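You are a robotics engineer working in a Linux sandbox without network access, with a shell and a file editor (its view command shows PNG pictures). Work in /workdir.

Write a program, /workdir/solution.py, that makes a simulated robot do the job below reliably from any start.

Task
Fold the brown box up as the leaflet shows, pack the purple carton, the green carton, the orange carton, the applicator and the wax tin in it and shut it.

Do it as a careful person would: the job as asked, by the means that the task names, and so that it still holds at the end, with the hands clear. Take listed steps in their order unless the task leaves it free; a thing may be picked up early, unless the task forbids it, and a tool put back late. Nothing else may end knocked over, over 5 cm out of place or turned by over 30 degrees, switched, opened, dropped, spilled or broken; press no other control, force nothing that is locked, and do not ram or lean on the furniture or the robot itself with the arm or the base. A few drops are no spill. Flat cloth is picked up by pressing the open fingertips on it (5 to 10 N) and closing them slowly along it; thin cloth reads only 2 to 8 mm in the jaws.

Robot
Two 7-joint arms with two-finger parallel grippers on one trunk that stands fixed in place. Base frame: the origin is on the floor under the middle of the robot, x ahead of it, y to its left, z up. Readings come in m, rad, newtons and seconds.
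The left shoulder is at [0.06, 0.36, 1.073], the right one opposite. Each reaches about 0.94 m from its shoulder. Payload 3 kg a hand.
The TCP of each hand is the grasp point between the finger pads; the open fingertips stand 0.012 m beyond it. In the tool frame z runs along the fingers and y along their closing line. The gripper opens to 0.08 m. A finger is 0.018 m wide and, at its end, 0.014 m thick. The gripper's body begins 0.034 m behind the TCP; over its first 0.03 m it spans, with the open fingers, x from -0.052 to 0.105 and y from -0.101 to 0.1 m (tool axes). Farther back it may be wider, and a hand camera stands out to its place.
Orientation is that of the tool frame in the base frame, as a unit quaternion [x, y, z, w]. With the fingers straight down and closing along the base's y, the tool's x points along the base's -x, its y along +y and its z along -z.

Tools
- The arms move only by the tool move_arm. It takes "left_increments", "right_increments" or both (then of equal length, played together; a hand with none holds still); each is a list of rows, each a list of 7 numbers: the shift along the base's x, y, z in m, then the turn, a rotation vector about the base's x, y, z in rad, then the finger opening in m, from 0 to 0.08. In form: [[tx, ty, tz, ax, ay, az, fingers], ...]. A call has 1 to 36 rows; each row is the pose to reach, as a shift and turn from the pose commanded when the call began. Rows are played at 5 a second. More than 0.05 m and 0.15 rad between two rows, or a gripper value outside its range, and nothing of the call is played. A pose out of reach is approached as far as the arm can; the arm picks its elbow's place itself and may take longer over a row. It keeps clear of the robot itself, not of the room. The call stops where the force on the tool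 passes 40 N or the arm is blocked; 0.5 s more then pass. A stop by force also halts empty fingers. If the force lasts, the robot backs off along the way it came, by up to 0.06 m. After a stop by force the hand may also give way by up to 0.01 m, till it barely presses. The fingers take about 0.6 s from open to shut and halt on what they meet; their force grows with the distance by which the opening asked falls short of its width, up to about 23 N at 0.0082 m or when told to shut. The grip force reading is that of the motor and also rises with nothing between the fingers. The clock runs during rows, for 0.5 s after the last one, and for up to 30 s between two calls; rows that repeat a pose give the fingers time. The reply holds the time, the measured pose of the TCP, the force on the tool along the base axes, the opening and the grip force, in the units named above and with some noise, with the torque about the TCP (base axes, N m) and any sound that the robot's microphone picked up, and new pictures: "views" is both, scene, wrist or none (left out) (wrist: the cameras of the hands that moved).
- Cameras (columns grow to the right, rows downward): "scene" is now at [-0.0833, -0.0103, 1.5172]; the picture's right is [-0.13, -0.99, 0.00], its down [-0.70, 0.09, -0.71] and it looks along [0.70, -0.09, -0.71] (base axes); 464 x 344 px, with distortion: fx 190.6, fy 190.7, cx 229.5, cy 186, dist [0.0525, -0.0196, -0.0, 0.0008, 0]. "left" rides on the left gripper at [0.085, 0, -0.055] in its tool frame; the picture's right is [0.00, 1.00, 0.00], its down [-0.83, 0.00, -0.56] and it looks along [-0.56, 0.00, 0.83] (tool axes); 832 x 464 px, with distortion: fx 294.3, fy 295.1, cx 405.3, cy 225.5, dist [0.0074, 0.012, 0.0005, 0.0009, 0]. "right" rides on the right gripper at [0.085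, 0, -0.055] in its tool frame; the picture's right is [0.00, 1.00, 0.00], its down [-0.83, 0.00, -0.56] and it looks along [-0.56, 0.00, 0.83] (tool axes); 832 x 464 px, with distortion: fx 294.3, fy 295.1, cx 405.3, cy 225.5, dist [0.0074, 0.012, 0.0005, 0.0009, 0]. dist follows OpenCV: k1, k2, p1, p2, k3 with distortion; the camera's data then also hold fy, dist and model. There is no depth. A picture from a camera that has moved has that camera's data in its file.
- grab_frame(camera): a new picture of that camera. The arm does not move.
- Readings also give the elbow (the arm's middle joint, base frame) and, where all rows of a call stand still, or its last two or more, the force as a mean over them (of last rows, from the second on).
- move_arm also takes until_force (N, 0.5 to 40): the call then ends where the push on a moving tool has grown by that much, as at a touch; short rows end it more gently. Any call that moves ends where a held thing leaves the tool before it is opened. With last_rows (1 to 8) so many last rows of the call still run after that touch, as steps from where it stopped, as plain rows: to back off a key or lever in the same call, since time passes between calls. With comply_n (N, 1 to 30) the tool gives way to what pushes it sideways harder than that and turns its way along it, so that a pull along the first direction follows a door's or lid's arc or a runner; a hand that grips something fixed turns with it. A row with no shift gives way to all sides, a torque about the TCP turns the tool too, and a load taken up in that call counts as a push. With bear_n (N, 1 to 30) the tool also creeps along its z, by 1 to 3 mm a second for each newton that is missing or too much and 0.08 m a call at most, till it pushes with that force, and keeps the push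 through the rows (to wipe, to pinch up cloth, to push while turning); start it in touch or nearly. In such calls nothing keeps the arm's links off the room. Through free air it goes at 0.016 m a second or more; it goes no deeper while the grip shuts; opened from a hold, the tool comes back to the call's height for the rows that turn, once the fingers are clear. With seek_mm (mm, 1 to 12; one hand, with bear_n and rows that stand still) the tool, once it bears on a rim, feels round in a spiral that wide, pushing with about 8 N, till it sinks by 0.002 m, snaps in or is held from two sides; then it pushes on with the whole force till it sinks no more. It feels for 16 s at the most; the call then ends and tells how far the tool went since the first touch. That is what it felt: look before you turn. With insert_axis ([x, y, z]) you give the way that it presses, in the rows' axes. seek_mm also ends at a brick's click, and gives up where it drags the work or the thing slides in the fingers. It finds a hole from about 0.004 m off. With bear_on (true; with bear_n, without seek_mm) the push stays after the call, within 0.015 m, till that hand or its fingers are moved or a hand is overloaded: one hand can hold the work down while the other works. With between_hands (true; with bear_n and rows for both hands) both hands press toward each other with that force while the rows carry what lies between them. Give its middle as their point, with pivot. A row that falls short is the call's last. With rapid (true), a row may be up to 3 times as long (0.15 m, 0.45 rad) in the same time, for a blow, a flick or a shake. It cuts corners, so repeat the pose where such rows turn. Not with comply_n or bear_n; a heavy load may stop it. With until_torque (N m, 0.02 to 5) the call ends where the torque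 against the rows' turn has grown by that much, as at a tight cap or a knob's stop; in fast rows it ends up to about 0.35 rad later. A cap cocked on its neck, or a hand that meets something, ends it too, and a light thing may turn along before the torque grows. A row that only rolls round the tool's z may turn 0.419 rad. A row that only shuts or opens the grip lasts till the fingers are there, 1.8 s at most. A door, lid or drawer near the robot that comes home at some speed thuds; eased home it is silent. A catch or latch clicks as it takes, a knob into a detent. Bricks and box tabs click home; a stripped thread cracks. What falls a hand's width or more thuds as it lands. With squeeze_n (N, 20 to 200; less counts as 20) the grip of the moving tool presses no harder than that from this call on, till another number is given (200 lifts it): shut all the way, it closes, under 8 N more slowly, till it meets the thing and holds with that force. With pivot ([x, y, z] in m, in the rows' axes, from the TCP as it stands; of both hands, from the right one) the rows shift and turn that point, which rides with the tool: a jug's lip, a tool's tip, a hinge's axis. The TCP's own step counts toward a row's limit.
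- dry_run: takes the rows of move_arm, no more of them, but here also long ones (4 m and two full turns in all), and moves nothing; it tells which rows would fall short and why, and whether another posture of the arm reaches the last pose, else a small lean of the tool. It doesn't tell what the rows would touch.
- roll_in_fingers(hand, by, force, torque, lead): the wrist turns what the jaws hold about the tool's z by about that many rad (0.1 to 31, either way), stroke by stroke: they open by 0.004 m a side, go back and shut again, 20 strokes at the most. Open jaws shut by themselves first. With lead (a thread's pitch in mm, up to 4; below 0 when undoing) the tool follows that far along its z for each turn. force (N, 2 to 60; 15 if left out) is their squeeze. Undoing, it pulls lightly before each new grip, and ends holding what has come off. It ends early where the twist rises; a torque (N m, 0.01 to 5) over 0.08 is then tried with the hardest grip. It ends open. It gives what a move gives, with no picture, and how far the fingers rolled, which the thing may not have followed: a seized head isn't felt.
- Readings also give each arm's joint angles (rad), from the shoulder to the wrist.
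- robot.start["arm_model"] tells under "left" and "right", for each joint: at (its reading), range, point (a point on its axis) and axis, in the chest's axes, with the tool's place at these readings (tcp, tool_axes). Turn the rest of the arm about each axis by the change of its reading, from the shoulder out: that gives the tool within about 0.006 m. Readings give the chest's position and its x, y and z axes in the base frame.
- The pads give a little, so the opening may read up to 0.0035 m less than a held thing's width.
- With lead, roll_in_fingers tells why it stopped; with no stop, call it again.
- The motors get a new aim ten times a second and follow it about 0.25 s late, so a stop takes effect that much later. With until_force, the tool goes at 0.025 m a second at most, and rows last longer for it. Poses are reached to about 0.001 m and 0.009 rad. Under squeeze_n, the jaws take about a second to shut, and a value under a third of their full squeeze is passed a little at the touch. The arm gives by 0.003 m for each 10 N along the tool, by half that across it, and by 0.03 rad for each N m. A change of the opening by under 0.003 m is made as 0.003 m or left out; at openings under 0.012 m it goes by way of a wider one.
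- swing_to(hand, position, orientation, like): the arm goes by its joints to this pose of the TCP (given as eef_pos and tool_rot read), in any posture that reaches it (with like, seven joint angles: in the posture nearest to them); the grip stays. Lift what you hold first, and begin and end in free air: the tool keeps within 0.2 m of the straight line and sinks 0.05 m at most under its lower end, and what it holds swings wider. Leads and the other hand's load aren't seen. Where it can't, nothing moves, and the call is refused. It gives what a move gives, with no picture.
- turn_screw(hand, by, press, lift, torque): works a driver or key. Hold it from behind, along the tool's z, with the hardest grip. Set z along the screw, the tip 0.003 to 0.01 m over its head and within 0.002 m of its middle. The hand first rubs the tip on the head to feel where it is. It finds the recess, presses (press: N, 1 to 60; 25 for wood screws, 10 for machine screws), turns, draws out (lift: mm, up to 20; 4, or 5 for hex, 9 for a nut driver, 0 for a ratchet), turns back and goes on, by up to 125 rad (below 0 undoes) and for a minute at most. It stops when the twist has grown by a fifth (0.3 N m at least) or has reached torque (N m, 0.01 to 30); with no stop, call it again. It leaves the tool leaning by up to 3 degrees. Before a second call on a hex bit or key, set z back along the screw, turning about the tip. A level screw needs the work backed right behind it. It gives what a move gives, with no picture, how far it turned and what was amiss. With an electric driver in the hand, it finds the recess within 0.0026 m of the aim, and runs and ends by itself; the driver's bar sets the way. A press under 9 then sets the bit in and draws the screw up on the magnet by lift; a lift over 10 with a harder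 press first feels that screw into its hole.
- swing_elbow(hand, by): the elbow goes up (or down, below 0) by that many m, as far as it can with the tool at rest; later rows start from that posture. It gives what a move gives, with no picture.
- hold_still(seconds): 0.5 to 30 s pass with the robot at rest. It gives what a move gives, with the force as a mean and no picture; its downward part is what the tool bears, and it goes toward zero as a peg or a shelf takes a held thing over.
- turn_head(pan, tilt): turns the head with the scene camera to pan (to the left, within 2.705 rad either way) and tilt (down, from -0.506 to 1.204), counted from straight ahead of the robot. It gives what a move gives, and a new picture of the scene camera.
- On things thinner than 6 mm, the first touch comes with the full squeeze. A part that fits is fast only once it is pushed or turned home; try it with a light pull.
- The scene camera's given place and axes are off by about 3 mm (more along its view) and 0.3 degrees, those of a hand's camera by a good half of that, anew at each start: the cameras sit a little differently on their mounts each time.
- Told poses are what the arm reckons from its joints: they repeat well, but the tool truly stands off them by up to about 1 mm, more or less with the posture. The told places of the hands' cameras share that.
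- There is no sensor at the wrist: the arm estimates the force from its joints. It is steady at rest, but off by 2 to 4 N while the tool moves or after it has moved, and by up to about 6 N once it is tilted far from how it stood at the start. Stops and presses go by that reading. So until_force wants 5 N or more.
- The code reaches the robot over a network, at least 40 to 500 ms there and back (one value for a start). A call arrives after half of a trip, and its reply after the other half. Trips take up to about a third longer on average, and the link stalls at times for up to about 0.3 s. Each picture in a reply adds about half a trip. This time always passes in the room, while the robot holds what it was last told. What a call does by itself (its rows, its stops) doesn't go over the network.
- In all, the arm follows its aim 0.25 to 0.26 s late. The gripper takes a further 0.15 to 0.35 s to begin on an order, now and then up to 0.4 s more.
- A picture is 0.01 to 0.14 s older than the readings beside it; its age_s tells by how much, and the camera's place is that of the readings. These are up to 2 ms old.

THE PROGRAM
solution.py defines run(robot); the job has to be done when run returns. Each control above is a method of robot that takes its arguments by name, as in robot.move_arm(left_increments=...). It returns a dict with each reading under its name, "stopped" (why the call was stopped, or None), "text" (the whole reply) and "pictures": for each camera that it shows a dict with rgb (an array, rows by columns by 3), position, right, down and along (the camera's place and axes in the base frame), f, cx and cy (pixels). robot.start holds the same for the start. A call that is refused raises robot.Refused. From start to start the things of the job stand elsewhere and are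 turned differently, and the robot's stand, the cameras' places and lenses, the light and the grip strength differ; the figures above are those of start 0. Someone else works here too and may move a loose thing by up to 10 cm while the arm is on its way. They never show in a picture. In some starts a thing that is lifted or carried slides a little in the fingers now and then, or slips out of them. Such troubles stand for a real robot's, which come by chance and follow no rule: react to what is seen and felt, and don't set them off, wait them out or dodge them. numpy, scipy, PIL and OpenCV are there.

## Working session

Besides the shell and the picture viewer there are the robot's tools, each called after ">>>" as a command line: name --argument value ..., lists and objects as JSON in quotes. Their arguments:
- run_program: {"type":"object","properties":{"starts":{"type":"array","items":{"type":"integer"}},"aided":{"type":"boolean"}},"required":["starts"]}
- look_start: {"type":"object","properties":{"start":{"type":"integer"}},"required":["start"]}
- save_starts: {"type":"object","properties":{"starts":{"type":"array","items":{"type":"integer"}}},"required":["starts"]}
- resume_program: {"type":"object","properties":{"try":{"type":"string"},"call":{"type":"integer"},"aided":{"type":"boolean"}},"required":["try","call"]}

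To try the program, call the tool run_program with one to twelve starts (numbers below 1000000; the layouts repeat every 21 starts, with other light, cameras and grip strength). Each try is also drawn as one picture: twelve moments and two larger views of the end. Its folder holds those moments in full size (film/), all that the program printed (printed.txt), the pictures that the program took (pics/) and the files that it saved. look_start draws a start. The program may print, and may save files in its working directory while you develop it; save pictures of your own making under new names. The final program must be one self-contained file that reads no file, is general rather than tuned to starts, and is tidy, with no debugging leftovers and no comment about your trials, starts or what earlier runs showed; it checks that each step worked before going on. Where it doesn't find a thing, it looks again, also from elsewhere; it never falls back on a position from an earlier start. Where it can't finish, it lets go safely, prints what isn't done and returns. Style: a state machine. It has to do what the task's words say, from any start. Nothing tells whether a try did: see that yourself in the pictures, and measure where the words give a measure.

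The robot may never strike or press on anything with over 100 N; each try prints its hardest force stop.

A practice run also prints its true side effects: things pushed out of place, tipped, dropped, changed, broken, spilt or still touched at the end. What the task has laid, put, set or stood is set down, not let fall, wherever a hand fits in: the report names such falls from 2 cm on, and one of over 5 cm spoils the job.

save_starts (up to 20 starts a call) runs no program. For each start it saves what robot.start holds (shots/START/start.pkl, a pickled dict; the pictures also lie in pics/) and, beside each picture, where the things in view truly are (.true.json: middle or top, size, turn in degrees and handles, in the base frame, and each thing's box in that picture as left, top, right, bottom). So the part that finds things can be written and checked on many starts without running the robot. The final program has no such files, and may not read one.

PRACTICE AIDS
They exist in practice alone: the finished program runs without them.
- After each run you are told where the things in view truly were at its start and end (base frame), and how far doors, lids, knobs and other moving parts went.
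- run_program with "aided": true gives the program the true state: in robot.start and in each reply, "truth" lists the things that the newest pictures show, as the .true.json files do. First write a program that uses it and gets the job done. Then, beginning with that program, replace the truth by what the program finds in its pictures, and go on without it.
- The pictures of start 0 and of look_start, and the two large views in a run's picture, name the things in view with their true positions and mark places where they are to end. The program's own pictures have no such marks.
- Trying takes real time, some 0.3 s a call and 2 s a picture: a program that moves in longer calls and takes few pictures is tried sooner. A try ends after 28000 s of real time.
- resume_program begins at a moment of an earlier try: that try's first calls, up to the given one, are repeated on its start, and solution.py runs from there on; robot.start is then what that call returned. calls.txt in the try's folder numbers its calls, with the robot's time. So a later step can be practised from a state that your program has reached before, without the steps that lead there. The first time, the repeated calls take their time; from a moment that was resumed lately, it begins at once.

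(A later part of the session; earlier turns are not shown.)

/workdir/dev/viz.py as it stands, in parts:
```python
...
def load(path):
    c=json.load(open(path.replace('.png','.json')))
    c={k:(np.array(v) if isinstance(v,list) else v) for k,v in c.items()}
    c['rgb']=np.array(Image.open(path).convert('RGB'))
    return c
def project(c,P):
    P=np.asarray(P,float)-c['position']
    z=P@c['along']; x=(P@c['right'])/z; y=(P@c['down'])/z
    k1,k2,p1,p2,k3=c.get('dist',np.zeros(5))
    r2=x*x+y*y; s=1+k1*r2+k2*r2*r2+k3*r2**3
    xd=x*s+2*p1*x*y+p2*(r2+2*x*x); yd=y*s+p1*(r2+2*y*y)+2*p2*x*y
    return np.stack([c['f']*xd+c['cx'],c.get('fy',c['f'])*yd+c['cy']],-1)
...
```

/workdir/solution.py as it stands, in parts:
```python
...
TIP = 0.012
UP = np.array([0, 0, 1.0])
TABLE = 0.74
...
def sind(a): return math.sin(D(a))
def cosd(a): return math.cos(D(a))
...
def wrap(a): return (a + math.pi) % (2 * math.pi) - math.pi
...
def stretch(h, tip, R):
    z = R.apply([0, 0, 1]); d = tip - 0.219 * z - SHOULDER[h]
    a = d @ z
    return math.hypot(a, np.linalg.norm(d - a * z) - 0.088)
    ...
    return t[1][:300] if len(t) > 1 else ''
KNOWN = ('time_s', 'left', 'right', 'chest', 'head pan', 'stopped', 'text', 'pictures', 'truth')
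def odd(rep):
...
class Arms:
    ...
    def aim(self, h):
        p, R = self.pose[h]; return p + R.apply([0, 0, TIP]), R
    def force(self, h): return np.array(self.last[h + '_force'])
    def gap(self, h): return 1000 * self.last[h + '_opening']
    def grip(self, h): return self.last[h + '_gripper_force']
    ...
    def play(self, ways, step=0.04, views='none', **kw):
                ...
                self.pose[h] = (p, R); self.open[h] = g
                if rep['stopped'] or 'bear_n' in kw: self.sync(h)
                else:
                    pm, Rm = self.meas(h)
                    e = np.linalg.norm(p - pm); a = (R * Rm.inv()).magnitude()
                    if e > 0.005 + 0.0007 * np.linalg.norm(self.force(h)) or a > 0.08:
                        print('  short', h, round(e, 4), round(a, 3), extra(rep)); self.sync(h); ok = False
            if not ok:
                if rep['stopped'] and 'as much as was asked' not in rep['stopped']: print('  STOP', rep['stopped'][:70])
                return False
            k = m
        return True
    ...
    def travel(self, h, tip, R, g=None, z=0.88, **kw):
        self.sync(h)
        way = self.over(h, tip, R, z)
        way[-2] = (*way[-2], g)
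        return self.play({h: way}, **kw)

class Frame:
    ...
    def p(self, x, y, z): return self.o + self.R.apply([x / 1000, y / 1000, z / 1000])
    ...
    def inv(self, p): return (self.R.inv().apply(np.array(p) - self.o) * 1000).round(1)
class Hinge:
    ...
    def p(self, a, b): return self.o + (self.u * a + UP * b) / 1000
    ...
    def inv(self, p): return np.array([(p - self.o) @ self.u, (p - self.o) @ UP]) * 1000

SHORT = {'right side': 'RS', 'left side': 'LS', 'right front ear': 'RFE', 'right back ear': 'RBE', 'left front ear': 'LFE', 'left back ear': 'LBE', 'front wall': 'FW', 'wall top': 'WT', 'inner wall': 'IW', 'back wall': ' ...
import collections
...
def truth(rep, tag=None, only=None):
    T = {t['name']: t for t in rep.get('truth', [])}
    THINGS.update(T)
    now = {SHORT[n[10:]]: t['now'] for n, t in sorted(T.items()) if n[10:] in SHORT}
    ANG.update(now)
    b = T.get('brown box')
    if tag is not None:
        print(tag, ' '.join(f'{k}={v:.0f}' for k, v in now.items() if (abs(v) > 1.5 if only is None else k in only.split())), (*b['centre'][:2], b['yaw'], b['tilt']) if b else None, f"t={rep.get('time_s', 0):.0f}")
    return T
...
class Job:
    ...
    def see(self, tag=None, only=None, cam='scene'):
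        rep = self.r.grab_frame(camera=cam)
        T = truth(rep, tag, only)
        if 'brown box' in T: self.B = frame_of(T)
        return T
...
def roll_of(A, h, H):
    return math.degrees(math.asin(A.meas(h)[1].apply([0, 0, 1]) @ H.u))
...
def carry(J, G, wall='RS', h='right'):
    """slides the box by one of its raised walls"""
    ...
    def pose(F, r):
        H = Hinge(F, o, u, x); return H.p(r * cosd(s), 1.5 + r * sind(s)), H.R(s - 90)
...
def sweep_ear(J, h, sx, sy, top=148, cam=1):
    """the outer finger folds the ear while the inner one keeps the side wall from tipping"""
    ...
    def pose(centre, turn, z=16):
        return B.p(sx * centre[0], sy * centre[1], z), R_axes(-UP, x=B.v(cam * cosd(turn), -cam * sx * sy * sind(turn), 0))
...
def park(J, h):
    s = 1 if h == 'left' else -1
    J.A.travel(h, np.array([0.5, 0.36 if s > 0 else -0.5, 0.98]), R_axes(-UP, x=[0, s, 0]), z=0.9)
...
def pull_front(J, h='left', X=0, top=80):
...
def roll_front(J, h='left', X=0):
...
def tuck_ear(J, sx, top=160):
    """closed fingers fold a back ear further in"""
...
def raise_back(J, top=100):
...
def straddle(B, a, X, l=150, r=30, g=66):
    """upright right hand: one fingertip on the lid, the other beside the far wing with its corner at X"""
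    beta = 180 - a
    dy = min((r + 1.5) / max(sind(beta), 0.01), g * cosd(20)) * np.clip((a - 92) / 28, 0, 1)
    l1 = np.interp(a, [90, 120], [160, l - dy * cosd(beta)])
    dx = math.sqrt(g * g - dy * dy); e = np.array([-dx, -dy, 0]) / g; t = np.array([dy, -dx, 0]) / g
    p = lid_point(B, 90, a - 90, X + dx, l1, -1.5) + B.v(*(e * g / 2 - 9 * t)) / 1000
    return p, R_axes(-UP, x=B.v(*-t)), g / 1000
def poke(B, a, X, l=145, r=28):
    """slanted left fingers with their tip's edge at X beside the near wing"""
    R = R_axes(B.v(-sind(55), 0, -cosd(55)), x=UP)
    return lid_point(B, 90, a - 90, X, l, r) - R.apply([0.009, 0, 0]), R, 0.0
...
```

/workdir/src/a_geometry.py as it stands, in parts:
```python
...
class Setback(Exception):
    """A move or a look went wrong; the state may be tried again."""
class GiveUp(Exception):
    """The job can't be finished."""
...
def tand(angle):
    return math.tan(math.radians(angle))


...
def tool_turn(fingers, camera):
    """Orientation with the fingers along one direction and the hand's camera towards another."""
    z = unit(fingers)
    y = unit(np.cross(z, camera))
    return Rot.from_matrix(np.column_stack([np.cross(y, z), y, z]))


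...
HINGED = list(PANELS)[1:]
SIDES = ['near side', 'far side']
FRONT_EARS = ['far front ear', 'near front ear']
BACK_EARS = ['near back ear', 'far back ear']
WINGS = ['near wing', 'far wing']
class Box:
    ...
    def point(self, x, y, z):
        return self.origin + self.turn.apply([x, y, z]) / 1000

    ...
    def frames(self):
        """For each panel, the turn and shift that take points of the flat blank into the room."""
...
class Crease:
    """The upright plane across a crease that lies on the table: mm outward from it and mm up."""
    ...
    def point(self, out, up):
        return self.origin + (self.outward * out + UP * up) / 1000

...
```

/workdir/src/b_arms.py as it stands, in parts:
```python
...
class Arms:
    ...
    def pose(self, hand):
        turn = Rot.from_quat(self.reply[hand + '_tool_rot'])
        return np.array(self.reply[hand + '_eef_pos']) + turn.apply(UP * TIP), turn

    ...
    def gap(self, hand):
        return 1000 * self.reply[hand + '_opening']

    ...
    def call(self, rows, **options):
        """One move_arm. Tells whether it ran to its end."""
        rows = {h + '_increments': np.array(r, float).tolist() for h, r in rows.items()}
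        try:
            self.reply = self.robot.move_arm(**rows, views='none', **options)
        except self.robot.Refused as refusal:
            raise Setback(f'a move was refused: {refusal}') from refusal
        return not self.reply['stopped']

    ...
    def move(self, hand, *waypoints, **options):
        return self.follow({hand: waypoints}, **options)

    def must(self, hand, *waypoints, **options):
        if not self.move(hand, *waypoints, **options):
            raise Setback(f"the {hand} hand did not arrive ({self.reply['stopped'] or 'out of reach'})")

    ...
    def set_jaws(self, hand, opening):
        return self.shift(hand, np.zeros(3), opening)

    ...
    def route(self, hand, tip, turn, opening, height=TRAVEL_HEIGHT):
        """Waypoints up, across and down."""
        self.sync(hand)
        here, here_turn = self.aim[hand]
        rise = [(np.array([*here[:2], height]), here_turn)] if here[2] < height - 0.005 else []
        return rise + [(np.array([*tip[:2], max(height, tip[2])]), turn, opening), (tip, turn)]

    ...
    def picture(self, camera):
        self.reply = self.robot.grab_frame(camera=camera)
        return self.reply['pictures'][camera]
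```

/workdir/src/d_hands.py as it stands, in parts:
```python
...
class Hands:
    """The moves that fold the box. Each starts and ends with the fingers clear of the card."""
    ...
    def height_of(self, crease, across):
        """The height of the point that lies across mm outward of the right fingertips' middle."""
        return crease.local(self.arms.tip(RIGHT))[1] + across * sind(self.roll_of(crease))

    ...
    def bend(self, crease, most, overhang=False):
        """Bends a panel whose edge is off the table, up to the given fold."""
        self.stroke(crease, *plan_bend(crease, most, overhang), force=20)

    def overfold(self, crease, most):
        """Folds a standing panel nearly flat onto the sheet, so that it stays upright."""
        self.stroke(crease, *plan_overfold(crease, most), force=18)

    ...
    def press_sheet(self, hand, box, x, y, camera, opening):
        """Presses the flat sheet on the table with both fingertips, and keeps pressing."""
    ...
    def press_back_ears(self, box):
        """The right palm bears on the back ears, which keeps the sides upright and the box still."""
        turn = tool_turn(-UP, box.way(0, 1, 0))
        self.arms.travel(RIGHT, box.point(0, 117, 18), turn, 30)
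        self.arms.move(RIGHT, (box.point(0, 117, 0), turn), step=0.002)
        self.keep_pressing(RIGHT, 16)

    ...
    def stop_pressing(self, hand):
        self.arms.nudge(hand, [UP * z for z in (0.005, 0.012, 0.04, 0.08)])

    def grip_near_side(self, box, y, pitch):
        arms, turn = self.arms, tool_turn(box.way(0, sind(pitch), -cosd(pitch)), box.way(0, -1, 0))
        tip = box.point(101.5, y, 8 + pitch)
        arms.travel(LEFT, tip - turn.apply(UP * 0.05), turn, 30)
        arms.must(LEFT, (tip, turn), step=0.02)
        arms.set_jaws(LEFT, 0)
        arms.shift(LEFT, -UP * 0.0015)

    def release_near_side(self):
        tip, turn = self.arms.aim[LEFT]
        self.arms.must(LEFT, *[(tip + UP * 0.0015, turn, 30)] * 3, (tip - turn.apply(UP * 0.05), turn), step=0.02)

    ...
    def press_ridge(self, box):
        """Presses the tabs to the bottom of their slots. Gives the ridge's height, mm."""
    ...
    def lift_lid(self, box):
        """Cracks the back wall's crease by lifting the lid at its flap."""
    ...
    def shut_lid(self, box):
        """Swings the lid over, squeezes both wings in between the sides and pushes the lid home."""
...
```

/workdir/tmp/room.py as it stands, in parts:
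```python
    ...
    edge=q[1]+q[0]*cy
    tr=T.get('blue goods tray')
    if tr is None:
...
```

```bash
cd /workdir; cat > src/c_eyes.py <<'EOF'


# ---------------------------------------------------------------------------- seeing

class View:
    """A picture with the pose of its camera."""

    def __init__(self, picture):
        self.rgb = picture['rgb']
        self.position = np.array(picture['position'], float)
        self.axes = np.array([picture['right'], picture['down'], picture['along']], float)
        self.lens = np.array([[picture['f'], 0, picture['cx']], [0, picture.get('fy', picture['f']), picture['cy']], [0, 0, 1]])
        self.rgb = cv2.undistort(self.rgb, self.lens, np.array(picture.get('dist', np.zeros(5)), float))

    def project(self, points):
        seen = (points - self.position) @ (self.lens @ self.axes).T
        return seen[..., :2] / np.maximum(seen[..., 2:], 1e-3)

    def from_above(self, xs, ys, z=TABLE):
        """The picture redrawn on a level plane: rows along x, columns along y."""
        grid = np.stack(np.broadcast_arrays(xs[:, None], ys[None, :], z), -1)
        pixels = self.project(grid).astype(np.float32)
        return cv2.remap(self.rgb, pixels[..., 0], pixels[..., 1], cv2.INTER_LINEAR)


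Room = collections.namedtuple('Room', 'edge tray towel')


def largest_patch(mask, opening=3):
    mask = cv2.morphologyEx(mask.astype(np.uint8), cv2.MORPH_OPEN, np.ones((opening, opening)))
    count, labels, stats, _ = cv2.connectedComponentsWithStats(mask)
    return labels == 1 + np.argmax(stats[1:, cv2.CC_STAT_AREA]) if count > 1 else mask > 0


class Eyes:
    SLANT = 22      # a looking camera's tilt from the vertical

    def __init__(self, arms):
        self.arms = arms

    def view_from(self, hand, position, heading, slant=SLANT):
        """Takes the hand's camera to a position, looking down and towards the heading."""
        turn = tool_turn(heading * sind(slant - 34) - UP * cosd(slant - 34), -heading)
        tip = position + turn.apply([-0.085, 0, 0.055 + TIP])
        self.arms.travel(hand, tip, turn, 80, height=tip[2])
        return View(self.arms.picture(hand))

    def view_box(self, box, focus, side):
        top = max((np.array([(*p, 0) for p in PANELS[name].outline]) @ turn[2]).max() + shift[2]
                  for name, (turn, shift) in box.frames().items())
        position = box.point(80 * side[0], focus + 80 * side[1], 0)
        position[2] = max(TABLE + 0.25, top + 0.14)
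        return self.view_from(RIGHT, position, -box.way(*side, 0))

    def measure_room(self, views):
        """The table's near edge and the points that the tray and the towel cover."""
        xs, ys = np.arange(0.44, 1.0, 0.002), np.arange(-0.95, 0.5, 0.002)
        grid = np.stack(np.meshgrid(xs, ys, indexing='ij'), -1)
        blue = teal = np.zeros(grid.shape[:2], bool)
        edges = []
        for view in views:
            plan = view.from_above(xs, ys)
            hue, saturation, value = cv2.split(cv2.cvtColor(plan, cv2.COLOR_RGB2HSV))
            vivid = (saturation > 80) & (value > 40)
            blue = blue | largest_patch(vivid & (hue > 102) & (hue < 122))
            teal = teal | largest_patch(vivid & (hue > 75) & (hue < 98))
            wood = (saturation > 50) & (value > 70) & (hue > 8) & (hue < 28)
            wood = cv2.morphologyEx(wood.astype(np.uint8), cv2.MORPH_OPEN, np.ones((7, 7)))
            first = wood.argmax(0)
            rim = (first > 2) & (value[first - 3, np.arange(len(ys))] > 0) & (xs[first] < view.position[0])
            edges += list(xs[first[rim]])
        if len(edges) < 50:
            raise Setback("the table's edge is not in sight")
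        counts = np.convolve(np.histogram(edges, xs - 0.001)[0], np.ones(3), 'same')
        return Room(xs[np.argmax(counts)], grid[blue], grid[teal])

    def survey(self):
        ahead = np.array([1.0, 0, 0])
        views = [self.view_from(RIGHT, np.array([0.6, -0.25, TABLE + 0.33]), ahead)]
        box = self.find_box(views, None)
        close = [self.view_box(box, focus, side) for focus, side in ((60, (1, 0)), (-20, (0, 1)), (60, (-1, 0)))]
        self.arms.park(RIGHT)
        front = box.point(0, -150, 0)
        views.append(self.view_from(LEFT, np.array([0.6, front[1] + 0.08, TABLE + 0.3]), ahead, 30))
        close += [views[-1], self.view_from(LEFT, front + [0, 0.14, 0.25], np.array([0, -1.0, 0]), 38)]
        self.arms.park(LEFT)
        return self.find_box(close, box), self.measure_room(views)

    def look(self, box, focus, changed):
        views = [self.view_box(box, focus, side) for side in ((0, 1), (1, 0))]
        return self.find_box(views, box)
EOF
cat > src/e_pack.py <<'EOF'


# ---------------------------------------------------------------------------- the goods

GOODS = {'purple carton': (75, 28, 26), 'green carton': (70, 40, 18), 'orange carton': (80, 26, 20),
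         'applicator': (70, 32, 22), 'wax tin': (45, 45, 20)}
PLACES = {'purple carton': (-52, -31), 'green carton': (48, 38), 'orange carton': (-2, -29),
          'applicator': (50, -36), 'wax tin': (-40, 42)}
Good = collections.namedtuple('Good', 'name centre yaw size')
Grasp = collections.namedtuple('Grasp', 'tip turn opening pitch height')


def hand_outline(opening):
    """Points on the underside of a hand, from its fingertips in the tool's axes."""
    points = [(x, y, 47) for x in (-24, 0, 24) for y in np.linspace(-103, 103, 19)]
    points += [(x, y, up) for x, up in ((-52, 57), (70, 62), (108, 62)) for y in (-17, 17)]
    points += [(x, s * (opening / 2 + y), up) for x in (-9, 9) for s in (-1, 1) for y, up in ((0, 0), (14, 0), (26, 32))]
    return np.array(points) * [0.001, 0.001, -0.001]


def clearance(points, goods):
    """The least height of the points above whatever lies under them."""
    floor = np.full(len(points), TABLE + 0.005)
    for good in goods:
        local = Rot.from_euler('z', -good.yaw, degrees=True).apply(points - good.centre) * 1000
        over = (np.abs(local[:, :2]) < np.array(good.size[:2]) / 2 + 2).all(1)
        floor[over] = np.maximum(floor[over], good.centre[2] + good.size[2] / 2000)
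    return (points[:, 2] - floor).min()


def plan_grasp(hand, good, others, most_pitch):
    """The plainest grasp across the good that is in reach and clear of the others, or None."""
    if hand == RIGHT and good.centre[1] > 0.07:
        return None
    tilts = [0] if good.name == 'wax tin' or not most_pitch else range(-15, 16, 3)
    if good.name == 'wax tin':
        yaws = [(yaw, 0) for yaw in range(0, 360, 15)]
    else:
        skews = (0, -15, 15, -30, 30, -40, 40) if most_pitch else (0,)
        yaws = [(good.yaw + end + skew, skew) for end in (0, 180) for skew in skews]
    options = []
    for yaw, skew in yaws:
        twist = abs(wrap(math.radians(yaw + 180) - WRIST_MIDDLE[hand]))
        options += [(pitch + 2 * abs(roll) + height + 0.6 * abs(skew) + 4 * twist, yaw, skew, pitch, roll, height)
                    for pitch in range(0, most_pitch + 1, 5) for roll in tilts for height in (9, 12) if twist < 2.6]
    foot = good.centre - UP * good.size[2] / 2000
    for _, yaw, skew, pitch, roll, height in sorted(options):
        turn = (Rot.from_euler('ZY', [yaw, -pitch], degrees=True) * tool_turn(-UP, [1, 0, 0])
                * Rot.from_euler('x', roll, degrees=True))
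        tip = foot + UP * height / 1000 + turn.apply(UP * 0.004 * sind(pitch))
        opening = good.size[1] / cosd(skew) + 18 * abs(tand(skew)) + 14
        if stretch(hand, tip, turn) < REACH + 0.002 and clearance(tip + turn.apply(hand_outline(opening)), others) > 0.002:
            return Grasp(tip, turn, opening, pitch, tip[2] - foot[2])
    return None
EOF
cat > src/f_job.py <<'EOF'


# ---------------------------------------------------------------------------- the job

class State(enum.Enum):
    SURVEY = 'find the blank'
    SIDES = 'fold the sides up'
    EARS = 'fold the ears in'
    INNER = 'raise the inner wall'
    FRONT = 'raise the front wall'
    LOCK = 'lock the front wall with its tabs'
    FLAP = "fold the lid's flap"
    WINGS = "fold the lid's wings"
    BACK = 'raise the back wall'
    PACK = 'pack the goods'
    SHUT = 'shut the lid'
    DONE = 'done'


class Job:
    """The state machine. Each state's method makes one move and gives the next state."""

    VISITS = {State.SURVEY: 4, State.SIDES: 30, State.EARS: 8, State.INNER: 16, State.FRONT: 6, State.LOCK: 5,
              State.FLAP: 16, State.WINGS: 20, State.BACK: 10, State.PACK: 30, State.SHUT: 5}

    def __init__(self, robot):
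        self.arms = Arms(robot)
        self.hands = Hands(self.arms)
        self.eyes = Eyes(self.arms)
        self.box = self.room = None

    def run(self):
        state, visits = State.SURVEY, collections.Counter()
        while state is not State.DONE:
            visits[state] += 1
            if visits[state] > self.VISITS[state]:
                raise GiveUp(f'could not {state.value}')
            state = getattr(self, state.name.lower())()
        self.arms.park(LEFT)
        self.arms.park(RIGHT)

    def look(self, focus, **changed):
        self.arms.park(LEFT)
        self.box = self.eyes.look(self.box, focus, changed)

    def fold_of(self, name):
        return self.box.folds[name]

    # ---- keeping the box where the hands can work on it

    def workplace(self, front, rear):
        """The place by the table's edge with that many mm free towards the tray and the towel."""
        x = self.room.edge + (0.11 if self.room.edge < 0.545 else 0.10)
        tray, towel = (p[np.abs(p[:, 0] - x) < 0.11, 1] for p in (self.room.tray, self.room.towel))
        y = max(-0.19, towel.max(initial=-1) + rear / 1000)
        return Box(x, min(y, tray.min(initial=1) - front / 1000), math.pi, self.box.folds)

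    def bring_to(self, goal, focus, inward=25, sideways=20, askew=6):
        """Carries the box to the goal if it has strayed too far. Tells whether it did."""
        off = goal.local(self.box.origin)
        if abs(off[0]) < inward and abs(off[1]) < sideways and abs(math.degrees(wrap(self.box.yaw - goal.yaw))) < askew:
            return False
        self.hands.carry(self.box, goal)
        self.look(focus)
        return True

    def bend_on(self, name, focus, most, stand=60, overfold=None):
        """The next stroke on a panel, chosen by how far it stands up."""
        crease = Crease(self.box, name)
        overhang = crease.point(crease.width, 0)[0] < self.room.edge - 0.02
        if crease.fold < 3.8 and not overhang:
            self.hands.pry(crease)
        elif crease.fold < stand:
            self.hands.bend(crease, most, overhang)
        else:
            self.hands.overfold(crease, overfold)
        self.look(focus)

    # ---- the states

    def survey(self):
        self.box, self.room = self.eyes.survey()
        return State.SIDES

    def sides(self):
        if self.fold_of('near side') > 52 and self.bring_to(self.workplace(230, 385), 0):
            return State.SIDES
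        for side in SIDES:
            if self.fold_of(side) < 82:
                self.bend_on(side, 0, 134, overfold=172)
                return State.SIDES
        return State.EARS

    def ears(self):
        wanted = {**dict.fromkeys(BACK_EARS, (40, 125)), **dict.fromkeys(FRONT_EARS, (72, 152))}
        lacking = [ear for ear, (least, _) in wanted.items() if self.fold_of(ear) < least]
        if not lacking:
            return State.INNER
        self.bring_to(self.workplace(230, 385), 0, 12, 12, 4)
        if lacking == ['near front ear']:
            sweeper, holder = LEFT, RIGHT
            self.hands.press_sheet(RIGHT, self.box, 0, 170, (0, 1), 80)
        else:
            sweeper, holder, lacking = RIGHT, LEFT, [ear for ear in lacking if ear != 'near front ear']
            self.arms.park(RIGHT)
            self.hands.press_sheet(LEFT, self.box, 65, -155, (1, 0), 66)
        for ear in lacking:
            self.hands.sweep_ear(sweeper, self.box, ear, wanted[ear][1])
        self.hands.stop_pressing(holder)
        self.look(0)
        return State.EARS

    def inner(self):
        if Crease(self.box, 'ridge').fold >= 50:
            return State.FRONT
        if not self.bring_to(self.workplace(230, 385), -70):
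            self.bend_on('ridge', -70, 130)
        return State.INNER

    def front(self):
        if self.fold_of('front') > 20:
            return State.LOCK
        self.bring_to(self.workplace(200, 385), -70, 12, 12, 4)
        self.hands.press_back_ears(self.box)
        self.hands.pull_front(self.box)
        self.hands.stop_pressing(RIGHT)
        self.look(-70)
        return State.FRONT

    def lock(self):
        self.hands.press_back_ears(self.box)
        self.hands.roll_front(self.box)
        self.look(-70)
        if self.fold_of('front') < 85 or self.fold_of('ridge') + self.fold_of('inner') < 172:
            return State.LOCK
        self.hands.press_ridge(self.box)
        self.look(150)
        return State.FLAP

    def flap(self):
        if self.fold_of('flap') >= 92:
            return State.WINGS
        if not self.bring_to(self.workplace(130, 425), 220):
            self.bend_on('flap', 220, 140, overfold=178)
        return State.FLAP

    def wings(self):
        for wing in WINGS:
            if self.fold_of(wing) < 40:
                if not self.bring_to(self.workplace(130, 400), 220):
                    self.bend_on(wing, 220, 95)
                return State.WINGS
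        return State.BACK

    def back(self):
        if self.fold_of('back') > 26:
            return State.PACK
        self.bring_to(self.workplace(215, 350), 150, 12, 12, 4)
        self.arms.park(RIGHT)
        self.hands.grip_near_side(self.box, -30, 18)
        lacking = [ear for ear in BACK_EARS if self.fold_of(ear) < 76]
        for ear in lacking:
            self.hands.tuck_ear(self.box, ear)
        if not lacking and self.fold_of('back') < 10:
            self.hands.lift_lid(self.box)
        elif not lacking:
            self.hands.raise_back(self.box)
        self.hands.release_near_side()
        self.look(150)
        return State.BACK

    def pack(self):
        goods = self.find_goods()
        loose = [good for good in goods if np.abs(self.box.local(good.centre)[:2]).max() > 90]
        if not loose:
            return State.SHUT
        for good in loose:
            others = [other for other in goods if other is not good]
            for hand, most_pitch in ((RIGHT, 0), (LEFT, 45)):
                grasp = plan_grasp(hand, good, others, most_pitch)
                if grasp:
                    self.move_good(hand, good, grasp)
                    return State.PACK
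        raise GiveUp('no good can be reached')

    def move_good(self, hand, good, grasp):
        arms, box, along = self.arms, self.box, grasp.turn.apply(UP)
        arms.park(LEFT if hand == RIGHT else RIGHT)
        arms.travel(hand, grasp.tip - along * 0.06, grasp.turn, grasp.opening)
        again = self.see_good(hand, good)
        if np.linalg.norm(again.centre - good.centre) > 0.004:
            return
        arms.must(hand, (grasp.tip, grasp.turn), step=0.008)
        arms.set_jaws(hand, 0)
        arms.move(hand, (grasp.tip - along * 0.03, grasp.turn), step=0.01, laden=True)
        self.hands.note(f'picked {good.name} {hand} {grasp.pitch} gap {arms.gap(hand):.1f}')
        if hand == RIGHT:
            tip, turn, room = box.point(*PLACES[good.name], CARD), tool_turn(-UP, box.way(0, 1, 0)), 6
        else:
            camera = box.way(0, 1 if grasp.pitch > 10 else -1, 0)
            tip, turn, room = box.point(20, -170, 0), tool_turn(box.way(0, sind(grasp.pitch), -cosd(grasp.pitch)), camera), 12
        tip = tip + UP * grasp.height
        if not arms.move(hand, *arms.route(hand, tip + UP * 0.065, turn, 0, 0.82), laden=True):
            self.hands.note('lost')
            return
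        self.see_good(hand, good)
        arms.move(hand, (tip + UP * 0.006, turn), step=0.015, laden=True)
        arms.move(hand, (tip - UP * 0.0005, turn), step=0.0015, laden=True)
        self.hands.note(f'put gap {arms.gap(hand):.1f} F {arms.force(hand).round()}')
        arms.must(hand, *[(tip, turn, good.size[1] + room)] * 3, (tip - turn.apply(UP * 0.03), turn), (tip + UP * 0.11, turn), step=0.03)

    def shut(self):
        self.look(100)
        self.hands.shut_lid(self.box)
        self.look(0)
        return State.DONE


def run(robot):
    Job(robot).run()
EOF
cat > src/z_dev.py <<'EOF'


# ============================================================================ DEV SHIM
import json, traceback, time
np.set_printoptions(precision=3, suppress=True, linewidth=160)
TRUE_NAME = {'near side': 'right side', 'far side': 'left side', 'near front ear': 'right front ear', 'near back ear': 'right back ear',
             'far front ear': 'left front ear', 'far back ear': 'left back ear', 'front': 'front wall', 'ridge': 'wall top', 'inner': 'inner wall',
             'back': 'back wall', 'lid': 'lid', 'flap': 'lid flap', 'near wing': 'right lid wing', 'far wing': 'left lid wing'}
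SHORT = dict(zip(TRUE_NAME, 'RS LS RFE RBE LFE LBE FW WT IW BW LID FL RW LW'.split()))
class Dev:
    things = {}; fresh = {}; pics = []; folds = dict.fromkeys(HINGED, 0.0); shown = dict(folds); t = 0; job = None; room = None
def log(*a):
    with open('log.txt', 'a') as f: print(f'{Dev.t:5.0f}', *a, file=f)
def take(rep):
    Dev.t = rep.get('time_s', Dev.t)
    for t in rep.get('truth', []) or []:
        old = Dev.things.get(t['name'])
        if old and t['name'] in list(GOODS) + ['blue goods tray'] and np.linalg.norm(np.subtract(old['centre'], t['centre'])) > 0.003:
            log('   moved', t['name'], old['centre'], '->', t['centre'], t['yaw'], t['tilt'])
        Dev.things[t['name']] = Dev.fresh[t['name']] = t
    for n, tn in TRUE_NAME.items():
        if 'brown box ' + tn in Dev.things: Dev.folds[n] = Dev.things['brown box ' + tn]['now']
def true_box():
    b = Dev.things['brown box']; box = Box(*b['centre'][:2], math.radians(b['yaw']), Dev.folds)
    P, Q = [[0, 0]], [b['centre'][:2]]
    F = Box(0, 0, 0, Dev.folds).frames()
    for n, tn in TRUE_NAME.items():
        t = Dev.fresh.get('brown box ' + tn)
        if t and n in MIDDLE:
            R, s = F[n]; P.append((R @ [*MIDDLE[n], 1.5] + s)[:2]); Q.append(t['centre'][:2])
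    if len(P) > 3 and 'brown box' in Dev.fresh:
        P, Q = np.array(P), np.array(Q); p, q = P - P.mean(0), Q - Q.mean(0)
        yaw = math.atan2((p[:, 0] * q[:, 1] - p[:, 1] * q[:, 0]).sum(), (p * q).sum())
        o = Q.mean(0) - Rot.from_euler('z', yaw).as_matrix()[:2, :2] @ P.mean(0)
        box = Box(*o, yaw, Dev.folds)
    return box
MIDDLE = {'near side': (128, 0), 'far side': (-128, 0), 'front': (0, -118), 'back': (0, 118), 'lid': (0, 230.75), 'ridge': (0, -148), 'flap': (0, 339.5)}
def describe(box):
    ch = ' '.join(f'{SHORT[n]}={v:.0f}' for n, v in box.folds.items() if abs(v - Dev.shown[n]) > 1.5)
    Dev.shown.update({n: v for n, v in box.folds.items() if abs(v - Dev.shown[n]) > 1.5})
    return f'({box.origin[0]:.3f},{box.origin[1]:.3f},{math.degrees(wrap(box.yaw - math.pi)):+.1f}) {ch}'
def record(kind, **more):
    with open('looks.jsonl', 'a') as f:
        f.write(json.dumps({'kind': kind, 't': Dev.t, 'pics': Dev.pics, 'things': Dev.fresh, 'folds': Dev.folds, **more}) + '\n')
    Dev.pics = []
def dump(box): return box and [*box.origin[:2], box.yaw, box.folds]
class Spy:
    def __init__(self, robot): self.r = robot; self.start = robot.start; self.Refused = robot.Refused; self.calls = 0
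    def __getattr__(self, name):
        def call(**kw):
            rep = getattr(self.r, name)(**kw); self.calls += 1
            if name != 'grab_frame' and not Dev.pics: Dev.fresh = {}
            take(rep)
            if name == 'grab_frame': Dev.pics.append([kw['camera'], [float(v) for v in rep['pictures'][kw['camera']]['position']]])
            if rep['stopped'] and 'as was asked' not in rep['stopped']: log('   STOP', rep['stopped'][:75])
            for l in rep['text'].split('\n'):
                if any(w in l.lower() for w in ('sound', 'click', 'heard', 'thud')): log('   SOUND', l[:120])
            return rep
        return call
_arrived = Arms.arrived
def arrived(self, hand):
    ok = _arrived(self, hand)
    if not ok:
        (tip, turn), (aim, aim_turn) = self.pose(hand), self.aim[hand]
        log('   short', hand, aim, f'by {np.linalg.norm(tip - aim):.3f} {(turn * aim_turn.inv()).magnitude():.2f} stretch {stretch(hand, aim, aim_turn):.3f} F', self.force(hand).round(), [f.name for f in traceback.extract_stack()[-7:-2]][:4], self.reply[hand + '_joint angles'])
    return ok
Arms.arrived = arrived
def traced(name):
    f = getattr(Hands, name)
    def g(self, *a, **k):
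        log(name, *[x for x in a if isinstance(x, (str, int, float))], *[f'fold {x.fold:.0f} w {x.width}' for x in a if isinstance(x, Crease)], f'call {self.arms.robot.calls}')
        r = f(self, *a, **k)
        if r is not None: log('   ->', r)
        return r
    setattr(Hands, name, g)
for _n in 'pry bend overfold carry sweep_ear tuck_ear pull_front roll_front press_ridge lift_lid raise_back shut_lid'.split(): traced(_n)
_step_off = Hands.step_off
def step_off(self, crease):
    A = self.arms; f = A.force(RIGHT); roll = self.roll_of(crease); g = A.gap(RIGHT)
    log(f'   end roll {roll:.1f} inset {-(crease.local(A.tip(RIGHT))[0] - (g / 2 + 9) * cosd(roll)):.1f} gap {g:.1f} grip {A.grip(RIGHT):.0f} F {f @ crease.outward:.0f},{f[2]:.0f}')
    _step_off(self, crease)
Hands.step_off = step_off
_level = Hands.level
def level(self, crease, gap, table, force):
    ok = _level(self, crease, gap, table, force)
    log(f'   level table {table:.2f} roll {self.roll_of(crease):.2f} high {self.height_of(crease, gap / 2) - table:.2f} F {self.arms.force(RIGHT)[2]:.0f} e {(crease.point(crease.width, 0)[0] - Dev.job.room.edge) * 1000:.0f}')
    return ok
Hands.level = level
def note(self, tag):
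    if tag.startswith(('picked', 'put', 'lost')): return log('  ', tag)
    take(self.arms.robot.r.grab_frame(camera='scene'))
    log('  ', tag, describe(true_box()), Dev.things['brown box']['tilt'], self.arms.force(RIGHT).round(), self.arms.force(LEFT).round())
Hands.note = note
def find_box(self, views, prior):
    box = true_box(); record('box', prior=dump(prior), true=dump(box)); log('   box', describe(box))
    return box
Eyes.find_box = find_box
def true_good(name):
    t = Dev.things[name]
    return Good(name, np.array(t['centre']), t['yaw'], GOODS[name])
def find_goods(self):
    self.arms.park(LEFT); self.box = self.eyes.look(self.box, -60, {})
    if any(abs(self.box.local(true_good(n).centre)[:2]).max() > 200 for n in GOODS):
        self.arms.park(RIGHT)
        c = self.room.tray.mean(0)
        self.eyes.view_from(LEFT, np.array([c[0] - 0.13, c[1], TABLE + 0.26]), np.array([1.0, 0, 0]), 30)
        record('goods')
    return [true_good(n) for n in GOODS]
Job.find_goods = find_goods
def see_good(self, hand, good):
    self.arms.picture(hand); record('good', name=good.name)
    return true_good(good.name)
Job.see_good = see_good
_measure = Eyes.measure_room
def measure_room(self, views):
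    room = _measure(self, views)
    log(f'room edge {room.edge:.3f} tray {room.tray.min(0)} {room.tray.max(0)} towel {room.towel.min(0)} {room.towel.max(0)}')
    return room
Eyes.measure_room = measure_room
def run(robot):
    take(robot.start); job = Dev.job = Job(Spy(robot))
    try: job.run(); print('DONE')
    except Exception as e:
        log(traceback.format_exc()[-900:]); print('FAILED', repr(e)[:200])
EOF
cat > src/build.sh <<'EOF'
#!/bin/bash
cd /workdir; if [ "$1" = final ]; then cat src/[a-f]_*.py > solution.py; else cat src/[a-f]_*.py src/z_dev.py $2 > solution.py; fi
python3 -c "import solution"
EOF
chmod +x src/build.sh; src/build.sh dev; python3 - <<'EOF'
import sys,json,glob; sys.path.insert(0,'/workdir'); import solution as S, numpy as np
T={}
for f in glob.glob('/workdir/shots/5/pics/000_*.true.json'):
    for t in json.load(open(f))['things']: T[t['name']]=t
b=T['brown box']; B=S.Box(*b['centre'][:2],np.radians(b['yaw']))
for n,t in T.items():
    if 'pivot' in t: print(n,B.local(t['centre']).round(1),B.local(t['pivot']).round(1))
EOF
```

```text
brown box right side [127.9   0.2   1. ] [101.4   0.6   1. ]
brown box right front ear [ 128.2 -116.5    1. ] [129.2 -87.9   1. ]
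brown box right back ear [127.5 117.9   1. ] [128.6  88.7   1. ]
brown box front wall [   0.6 -118.7    1. ] [ -0.1 -91.4   1. ]
brown box wall top [   0.7 -148.1    1. ] [   0.2 -145.2    1. ]
brown box inner wall [   0.8 -177.6    1. ] [   0.3 -151.3    1. ]
brown box back wall [ -0.4 117.7   1. ] [-0.9 91.2  1. ]
brown box right lid wing [115.8 235.7   1. ] [ 95.2 232.    1. ]
```

>>> run_program --starts '[0,5]' --aided true

```text
start 0: the program ran to its end; ended at 3 s after 2 calls; force stops 0; side effects: none; picture: runs/064_start0/film.png
truly, at the start (base frame, m): brown box middle [0.702, -0.223, 0.741], turned 176.0 degrees; purple carton middle [0.873, 0.088, 0.757], turned 68.0 degrees; brown box inside top [0.702, -0.224, 0.743], turned 176.0 degrees; green carton middle [0.813, 0.113, 0.753], turned 68.0 degrees; orange carton middle [0.753, 0.137, 0.754], turned 68.0 degrees; applicator middle [0.699, 0.16, 0.755], turned 68.0 degrees; wax tin middle [0.639, 0.184, 0.754], turned 68.0 degrees; brown box right side middle [0.574, -0.214, 0.741], turned to 0.0 degrees (shut 90.0, open 0.0); brown box right front ear middle [0.583, -0.096, 0.741], turned to -0.0 degrees (shut 90.0, open 0.0); brown box right back ear middle [0.566, -0.331, 0.741], turned to 0.0 degrees (shut 90.0, open 0.0); brown box front wall middle [0.711, -0.105, 0.741], turned to -0.0 degrees (shut 90.0, open 0.0); brown box back wall middle [0.694, -0.341, 0.741], turned to -0.0 degrees (shut 90.0, open 0.0); blue goods tray middle [0.757, 0.136, 0.744], turned 68.0 degrees; brown box wall top middle [0.713, -0.075, 0.741], turned to -0.0 degrees (shut 90.0, open 0.0); brown box right lid wing middle [0.568, -0.448, 0.741], turned to 0.0 degrees (shut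 90.0, open 0.0); brown box inner wall middle [0.715, -0.046, 0.741], turned to -0.0 degrees (shut 90.0, open 0.0)
truly, at the end (base frame, m): brown box middle [0.702, -0.223, 0.741], turned 176.0 degrees; purple carton middle [0.873, 0.088, 0.757], turned 68.0 degrees; brown box inside top [0.702, -0.224, 0.743], turned 176.0 degrees; green carton middle [0.813, 0.113, 0.753], turned 68.0 degrees; orange carton middle [0.753, 0.137, 0.754], turned 68.0 degrees; applicator middle [0.699, 0.16, 0.755], turned 68.0 degrees; wax tin middle [0.639, 0.184, 0.754], turned 68.0 degrees; brown box back wall middle [0.694, -0.341, 0.741], turned to -0.0 degrees (shut 90.0, open 0.0); brown box right side middle [0.574, -0.214, 0.741], turned to 0.0 degrees (shut 90.0, open 0.0); brown box right back ear middle [0.566, -0.331, 0.741], turned to 0.0 degrees (shut 90.0, open 0.0); brown box front wall middle [0.711, -0.105, 0.741], turned to -0.0 degrees (shut 90.0, open 0.0); brown box left side middle [0.83, -0.232, 0.741], turned to 0.0 degrees (shut 90.0, open 0.0); brown box right front ear middle [0.583, -0.096, 0.741], turned to -0.0 degrees (shut 90.0, open 0.0); brown box left back ear middle [0.822, -0.349, 0.741], turned to 0.0 degrees (shut 90.0, open 0.0); brown box wall top middle [0.713, -0.075, 0.741], turned to -0.0 degrees (shut 90.0, open 0.0); brown box lid middle [0.686, -0.453, 0.741], turned to 0.0 degrees (shut 90.0, open 0.0)
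truly, parts that move: brown box right side turns from 90 (shut) to 0 (open) degrees: 0 at the start, 0 to 0 on the way, 0 at the end; brown box right front ear turns from 90 (shut) to 0 (open) degrees: -0 at the start, -0 to -0 on the way, -0 at the end; brown box right back ear turns from 90 (shut) to 0 (open) degrees: 0 at the start, 0 to 0 on the way, 0 at the end; brown box front wall turns from 90 (shut) to 0 (open) degrees: -0 at the start, -0 to -0 on the way, -0 at the end; brown box back wall turns from 90 (shut) to 0 (open) degrees: -0 at the start, -0 to -0 on the way, -0 at the end; brown box wall top turns from 90 (shut) to 0 (open) degrees: -0 at the start, -0 to -0 on the way, -0 at the end; brown box right lid wing turns from 90 (shut) to 0 (open) degrees: 0 at the start, 0 to 0 on the way, 0 at the end; brown box inner wall turns from 90 (shut) to 0 (open) degrees: -0 at the start, -0 to -0 on the way, -0 at the end
FAILED KeyError('right_tool_rot')

start 5: the program ran to its end; ended at 2 s after 2 calls; force stops 0; side effects: none; picture: runs/064_start5/film.png
truly, at the start (base frame, m): brown box middle [0.728, -0.324, 0.741], turned 170.0 degrees; purple carton middle [0.627, -0.011, 0.757], turned -76.0 degrees; brown box inside top [0.728, -0.326, 0.743], turned 170.0 degrees; green carton middle [0.69, 0.005, 0.753], turned -76.0 degrees; orange carton middle [0.752, 0.021, 0.754], turned -76.0 degrees; applicator middle [0.809, 0.035, 0.755], turned -76.0 degrees; wax tin middle [0.872, 0.051, 0.754], turned -76.0 degrees; brown box right side middle [0.602, -0.302, 0.741], turned to 0.0 degrees (shut 90.0, open 0.0); blue goods tray middle [0.748, 0.02, 0.744], turned -76.0 degrees; brown box right front ear middle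 [0.622, -0.187, 0.741], turned to -0.0 degrees (shut 90.0, open 0.0); brown box right back ear middle [0.582, -0.418, 0.741], turned to 0.0 degrees (shut 90.0, open 0.0); brown box front wall middle [0.748, -0.207, 0.741], turned to -0.0 degrees (shut 90.0, open 0.0); brown box wall top middle [0.753, -0.178, 0.741], turned to -0.0 degrees (shut 90.0, open 0.0); brown box inner wall middle [0.758, -0.149, 0.741], turned to -0.0 degrees (shut 90.0, open 0.0); brown box back wall middle [0.708, -0.44, 0.741], turned to -0.0 degrees (shut 90.0, open 0.0); brown box right lid wing middle [0.573, -0.536, 0.741], turned to 0.0 degrees (shut 90.0, open 0.0)
truly, at the end (base frame, m): brown box middle [0.728, -0.324, 0.741], turned 170.0 degrees; purple carton middle [0.627, -0.011, 0.757], turned -76.0 degrees; brown box inside top [0.728, -0.326, 0.743], turned 170.0 degrees; green carton middle [0.69, 0.005, 0.753], turned -76.0 degrees; orange carton middle [0.752, 0.021, 0.754], turned -76.0 degrees; applicator middle [0.809, 0.035, 0.755], turned -76.0 degrees; wax tin middle [0.872, 0.051, 0.754], turned -76.0 degrees; brown box right front ear middle [0.622, -0.187, 0.741], turned to -0.0 degrees (shut 90.0, open 0.0); brown box front wall middle [0.748, -0.207, 0.741], turned to -0.0 degrees (shut 90.0, open 0.0); brown box right side middle [0.602, -0.302, 0.741], turned to 0.0 degrees (shut 90.0, open 0.0); brown box wall top middle [0.753, -0.178, 0.741], turned to -0.0 degrees (shut 90.0, open 0.0); blue goods tray middle [0.748, 0.02, 0.744], turned -76.0 degrees; brown box inner wall middle [0.758, -0.149, 0.741], turned to -0.0 degrees (shut 90.0, open 0.0); brown box right back ear middle [0.582, -0.418, 0.741], turned to 0.0 degrees (shut 90.0, open 0.0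); brown box back wall middle [0.708, -0.44, 0.741], turned to -0.0 degrees (shut 90.0, open 0.0); brown box left front ear middle [0.874, -0.23, 0.741], turned to -0.0 degrees (shut 90.0, open 0.0)
truly, parts that move: brown box right side turns from 90 (shut) to 0 (open) degrees: 0 at the start, 0 to 0 on the way, 0 at the end; brown box right front ear turns from 90 (shut) to 0 (open) degrees: -0 at the start, -0 to -0 on the way, -0 at the end; brown box right back ear turns from 90 (shut) to 0 (open) degrees: 0 at the start, 0 to 0 on the way, 0 at the end; brown box front wall turns from 90 (shut) to 0 (open) degrees: -0 at the start, -0 to -0 on the way, -0 at the end; brown box wall top turns from 90 (shut) to 0 (open) degrees: -0 at the start, -0 to -0 on the way, -0 at the end; brown box inner wall turns from 90 (shut) to 0 (open) degrees: -0 at the start, -0 to -0 on the way, -0 at the end; brown box back wall turns from 90 (shut) to 0 (open) degrees: -0 at the start, -0 to -0 on the way, -0 at the end; brown box right lid wing turns from 90 (shut) to 0 (open) degrees: 0 at the start, 0 to 0 on the way, 0 at the end
FAILED KeyError('right_tool_rot')
```

```bash
cd /workdir; ls runs | tail -3; cat runs/064_*/log.txt | cut -c1-220
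```

```text
063_start0
064_start0
064_start5
    2    box (0.702,-0.223,-4.1) 
    2 ~~^^^^^^^^^^^^^^^^^^
  File "solution.py", line 423, in view_box
    return self.view_from(RIGHT, position, -box.way(*side, 0))
           ~~~~~~~~~~~~~~^^^^^^^^^^^^^^^^^^^^^^^^^^^^^^^^^^^^^
  File "solution.py", line 415, in view_from
    self.arms.travel(hand, tip, turn, 80, height=tip[2])
    ~~~~~~~~~~~~~~~~^^^^^^^^^^^^^^^^^^^^^^^^^^^^^^^^^^^^
  File "solution.py", line 360, in travel
    self.must(hand, *self.route(hand, tip, turn, opening, height))
                     ~~~~~~~~~~^^^^^^^^^^^^^^^^^^^^^^^^^^^^^^^^^^
  File "solution.py", line 354, in route
    self.sync(hand)
    ~~~~~~~~~^^^^^^
  File "solution.py", line 258, in sync
    self.aim[hand] = self.pose(hand)
                     ~~~~~~~~~^^^^^^
  File "solution.py", line 242, in pose
    turn = Rot.from_quat(self.reply[hand + '_tool_rot'])
                         ~~~~~~~~~~^^^^^^^^^^^^^^^^^^^^
KeyError: 'right_tool_rot'

    2    box (0.728,-0.324,-9.7) 
    2 ~~^^^^^^^^^^^^^^^^^^
  File "solution.py", line 423, in view_box
    return self.view_from(RIGHT, position, -box.way(*side, 0))
           ~~~~~~~~~~~~~~^^^^^^^^^^^^^^^^^^^^^^^^^^^^^^^^^^^^^
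  File "solution.py", line 415, in view_from
    self.arms.travel(hand, tip, turn, 80, height=tip[2])
    ~~~~~~~~~~~~~~~~^^^^^^^^^^^^^^^^^^^^^^^^^^^^^^^^^^^^
  File "solution.py", line 360, in travel
    self.must(hand, *self.route(hand, tip, turn, opening, height))
                     ~~~~~~~~~~^^^^^^^^^^^^^^^^^^^^^^^^^^^^^^^^^^
  File "solution.py", line 354, in route
    self.sync(hand)
    ~~~~~~~~~^^^^^^
  File "solution.py", line 258, in sync
    self.aim[hand] = self.pose(hand)
                     ~~~~~~~~~^^^^^^
  File "solution.py", line 242, in pose
    turn = Rot.from_quat(self.reply[hand + '_tool_rot'])
                         ~~~~~~~~~~^^^^^^^^^^^^^^^^^^^^
KeyError: 'right_tool_rot'
```

```bash
cd /workdir; python3 - <<'EOF'
p='/workdir/src/b_arms.py'
s=open(p).read()
s=s.replace("""        self.reply = self.robot.grab_frame(camera=camera)
        return self.reply['pictures'][camera]""","""        return self.robot.grab_frame(camera=camera)['pictures'][camera]""")
open(p,'w').write(s)
EOF
cat > dev/mock.py <<'EOF'
"""kinematic dry run of every move: python errors, row limits, reach"""
import sys,pickle,math,numpy as np,importlib.util
from scipy.spatial.transform import Rotation as Rot
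src=''.join(open(f'/workdir/src/{f}').read() for f in sorted(__import__('os').listdir('/workdir/src')) if f[0] in 'abcde' and f.endswith('.py'))
S=type(sys)('S'); exec(src,S.__dict__)
class Mock:
    Refused=KeyError
    def __init__(s):
        s.start=pickle.load(open('/workdir/shots/5/start.pkl','rb')); s.st=dict(s.start); s.worst={}; s.rows=0
    def move_arm(s,views,**kw):
        for h in ('left','right'):
            rows=kw.get(h+'_increments')
            if rows is None: continue
            p0=np.array(s.st[h+'_eef_pos']); R0=Rot.from_quat(s.st[h+'_tool_rot']); pp,Rp=p0,R0
            assert len(rows)<=36
            for r in rows:
                p=p0+r[:3]; R=Rot.from_rotvec(r[3:6])*R0
                assert np.linalg.norm(p-pp)<=.05 and (R*Rp.inv()).magnitude()<=.15 and 0<=r[6]<=.08,(r,np.linalg.norm(p-pp))
                pp,Rp=p,R; s.worst[h]=max(s.worst.get(h,0),S.stretch(h,p+R.apply([0,0,.012]),R))
            s.rows+=len(rows)
            s.st=dict(s.st); s.st[h+'_eef_pos']=p; s.st[h+'_tool_rot']=R.as_quat(); s.st[h+'_opening']=r[6]; s.st[h+'_force']=[0,0,18.]
        return s.st
    def grab_frame(s,camera): return s.start
for x,y in ((.63,-.19),(.63,-.31),(.668,-.30),(.63,-.15)):
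    m=Mock(); A=S.Arms(m); H=S.Hands(A); E=S.Eyes(A); out=[]
    def B(**f):
        b=S.Box(x,y,math.pi); b.folds.update({k.replace('_',' '):v for k,v in f.items()}); return b
    def t(n,f,*a):
        m.worst={}; f(*a); w={h[0]:round(v,3) for h,v in m.worst.items() if v>.705}
        if w: out.append(f'{n} {w}')
    up=dict(near_side=88,far_side=88)
    for f in (-70,0,220): t(f'look{f}',lambda:[E.view_box(B(),f,s) for s in ((0,1),(1,0),(-1,0))])
    for n in ('near side','far side','ridge','flap','far wing'):
        t('pry '+n,H.pry,S.Crease(B(),n))
        for s in (8,29): t('bend '+n,H.bend,S.Crease(B(**{n:s}),n),134)
        t('over '+n,H.overfold,S.Crease(B(**{n:72}),n),172)
    t('carry',H.carry,B(**up),B(**up))
    t('hold',H.press_sheet,'left',B(),65,-155,(1,0),66)
    for e in ('near back ear','far back ear','far front ear'): t(e,H.sweep_ear,'right',B(**up),e,150)
    t('rfe',H.sweep_ear,'left',B(**up),'near front ear',150)
    t('palm',H.press_back_ears,B()); t('pull',H.pull_front,B(ridge=68)); t('roll',H.roll_front,B(ridge=60,front=40)); t('ridge',H.press_ridge,B())
    t('grip',H.grip_near_side,B(),-30,18); t('tuck',H.tuck_ear,B(far_back_ear=55),'far back ear'); t('lift',H.lift_lid,B(flap=97)); t('raise',H.raise_back,B(back=16))
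    t('shut',H.shut_lid,B(back=33))
    print(x,y,m.rows,out)
EOF
python3 dev/mock.py
```

```text
0.63 -0.19 2204 []
0.63 -0.31 2212 ["rfe {'l': 0.712}", "pull {'l': 0.711}", "roll {'l': 0.712}"]
0.668 -0.3 2216 ["rfe {'l': 0.712}", "pull {'l': 0.711}", "roll {'l': 0.711}"]
0.63 -0.15 2204 []
```

```bash
cd /workdir; src/build.sh dev
```

```text
(no output)
```

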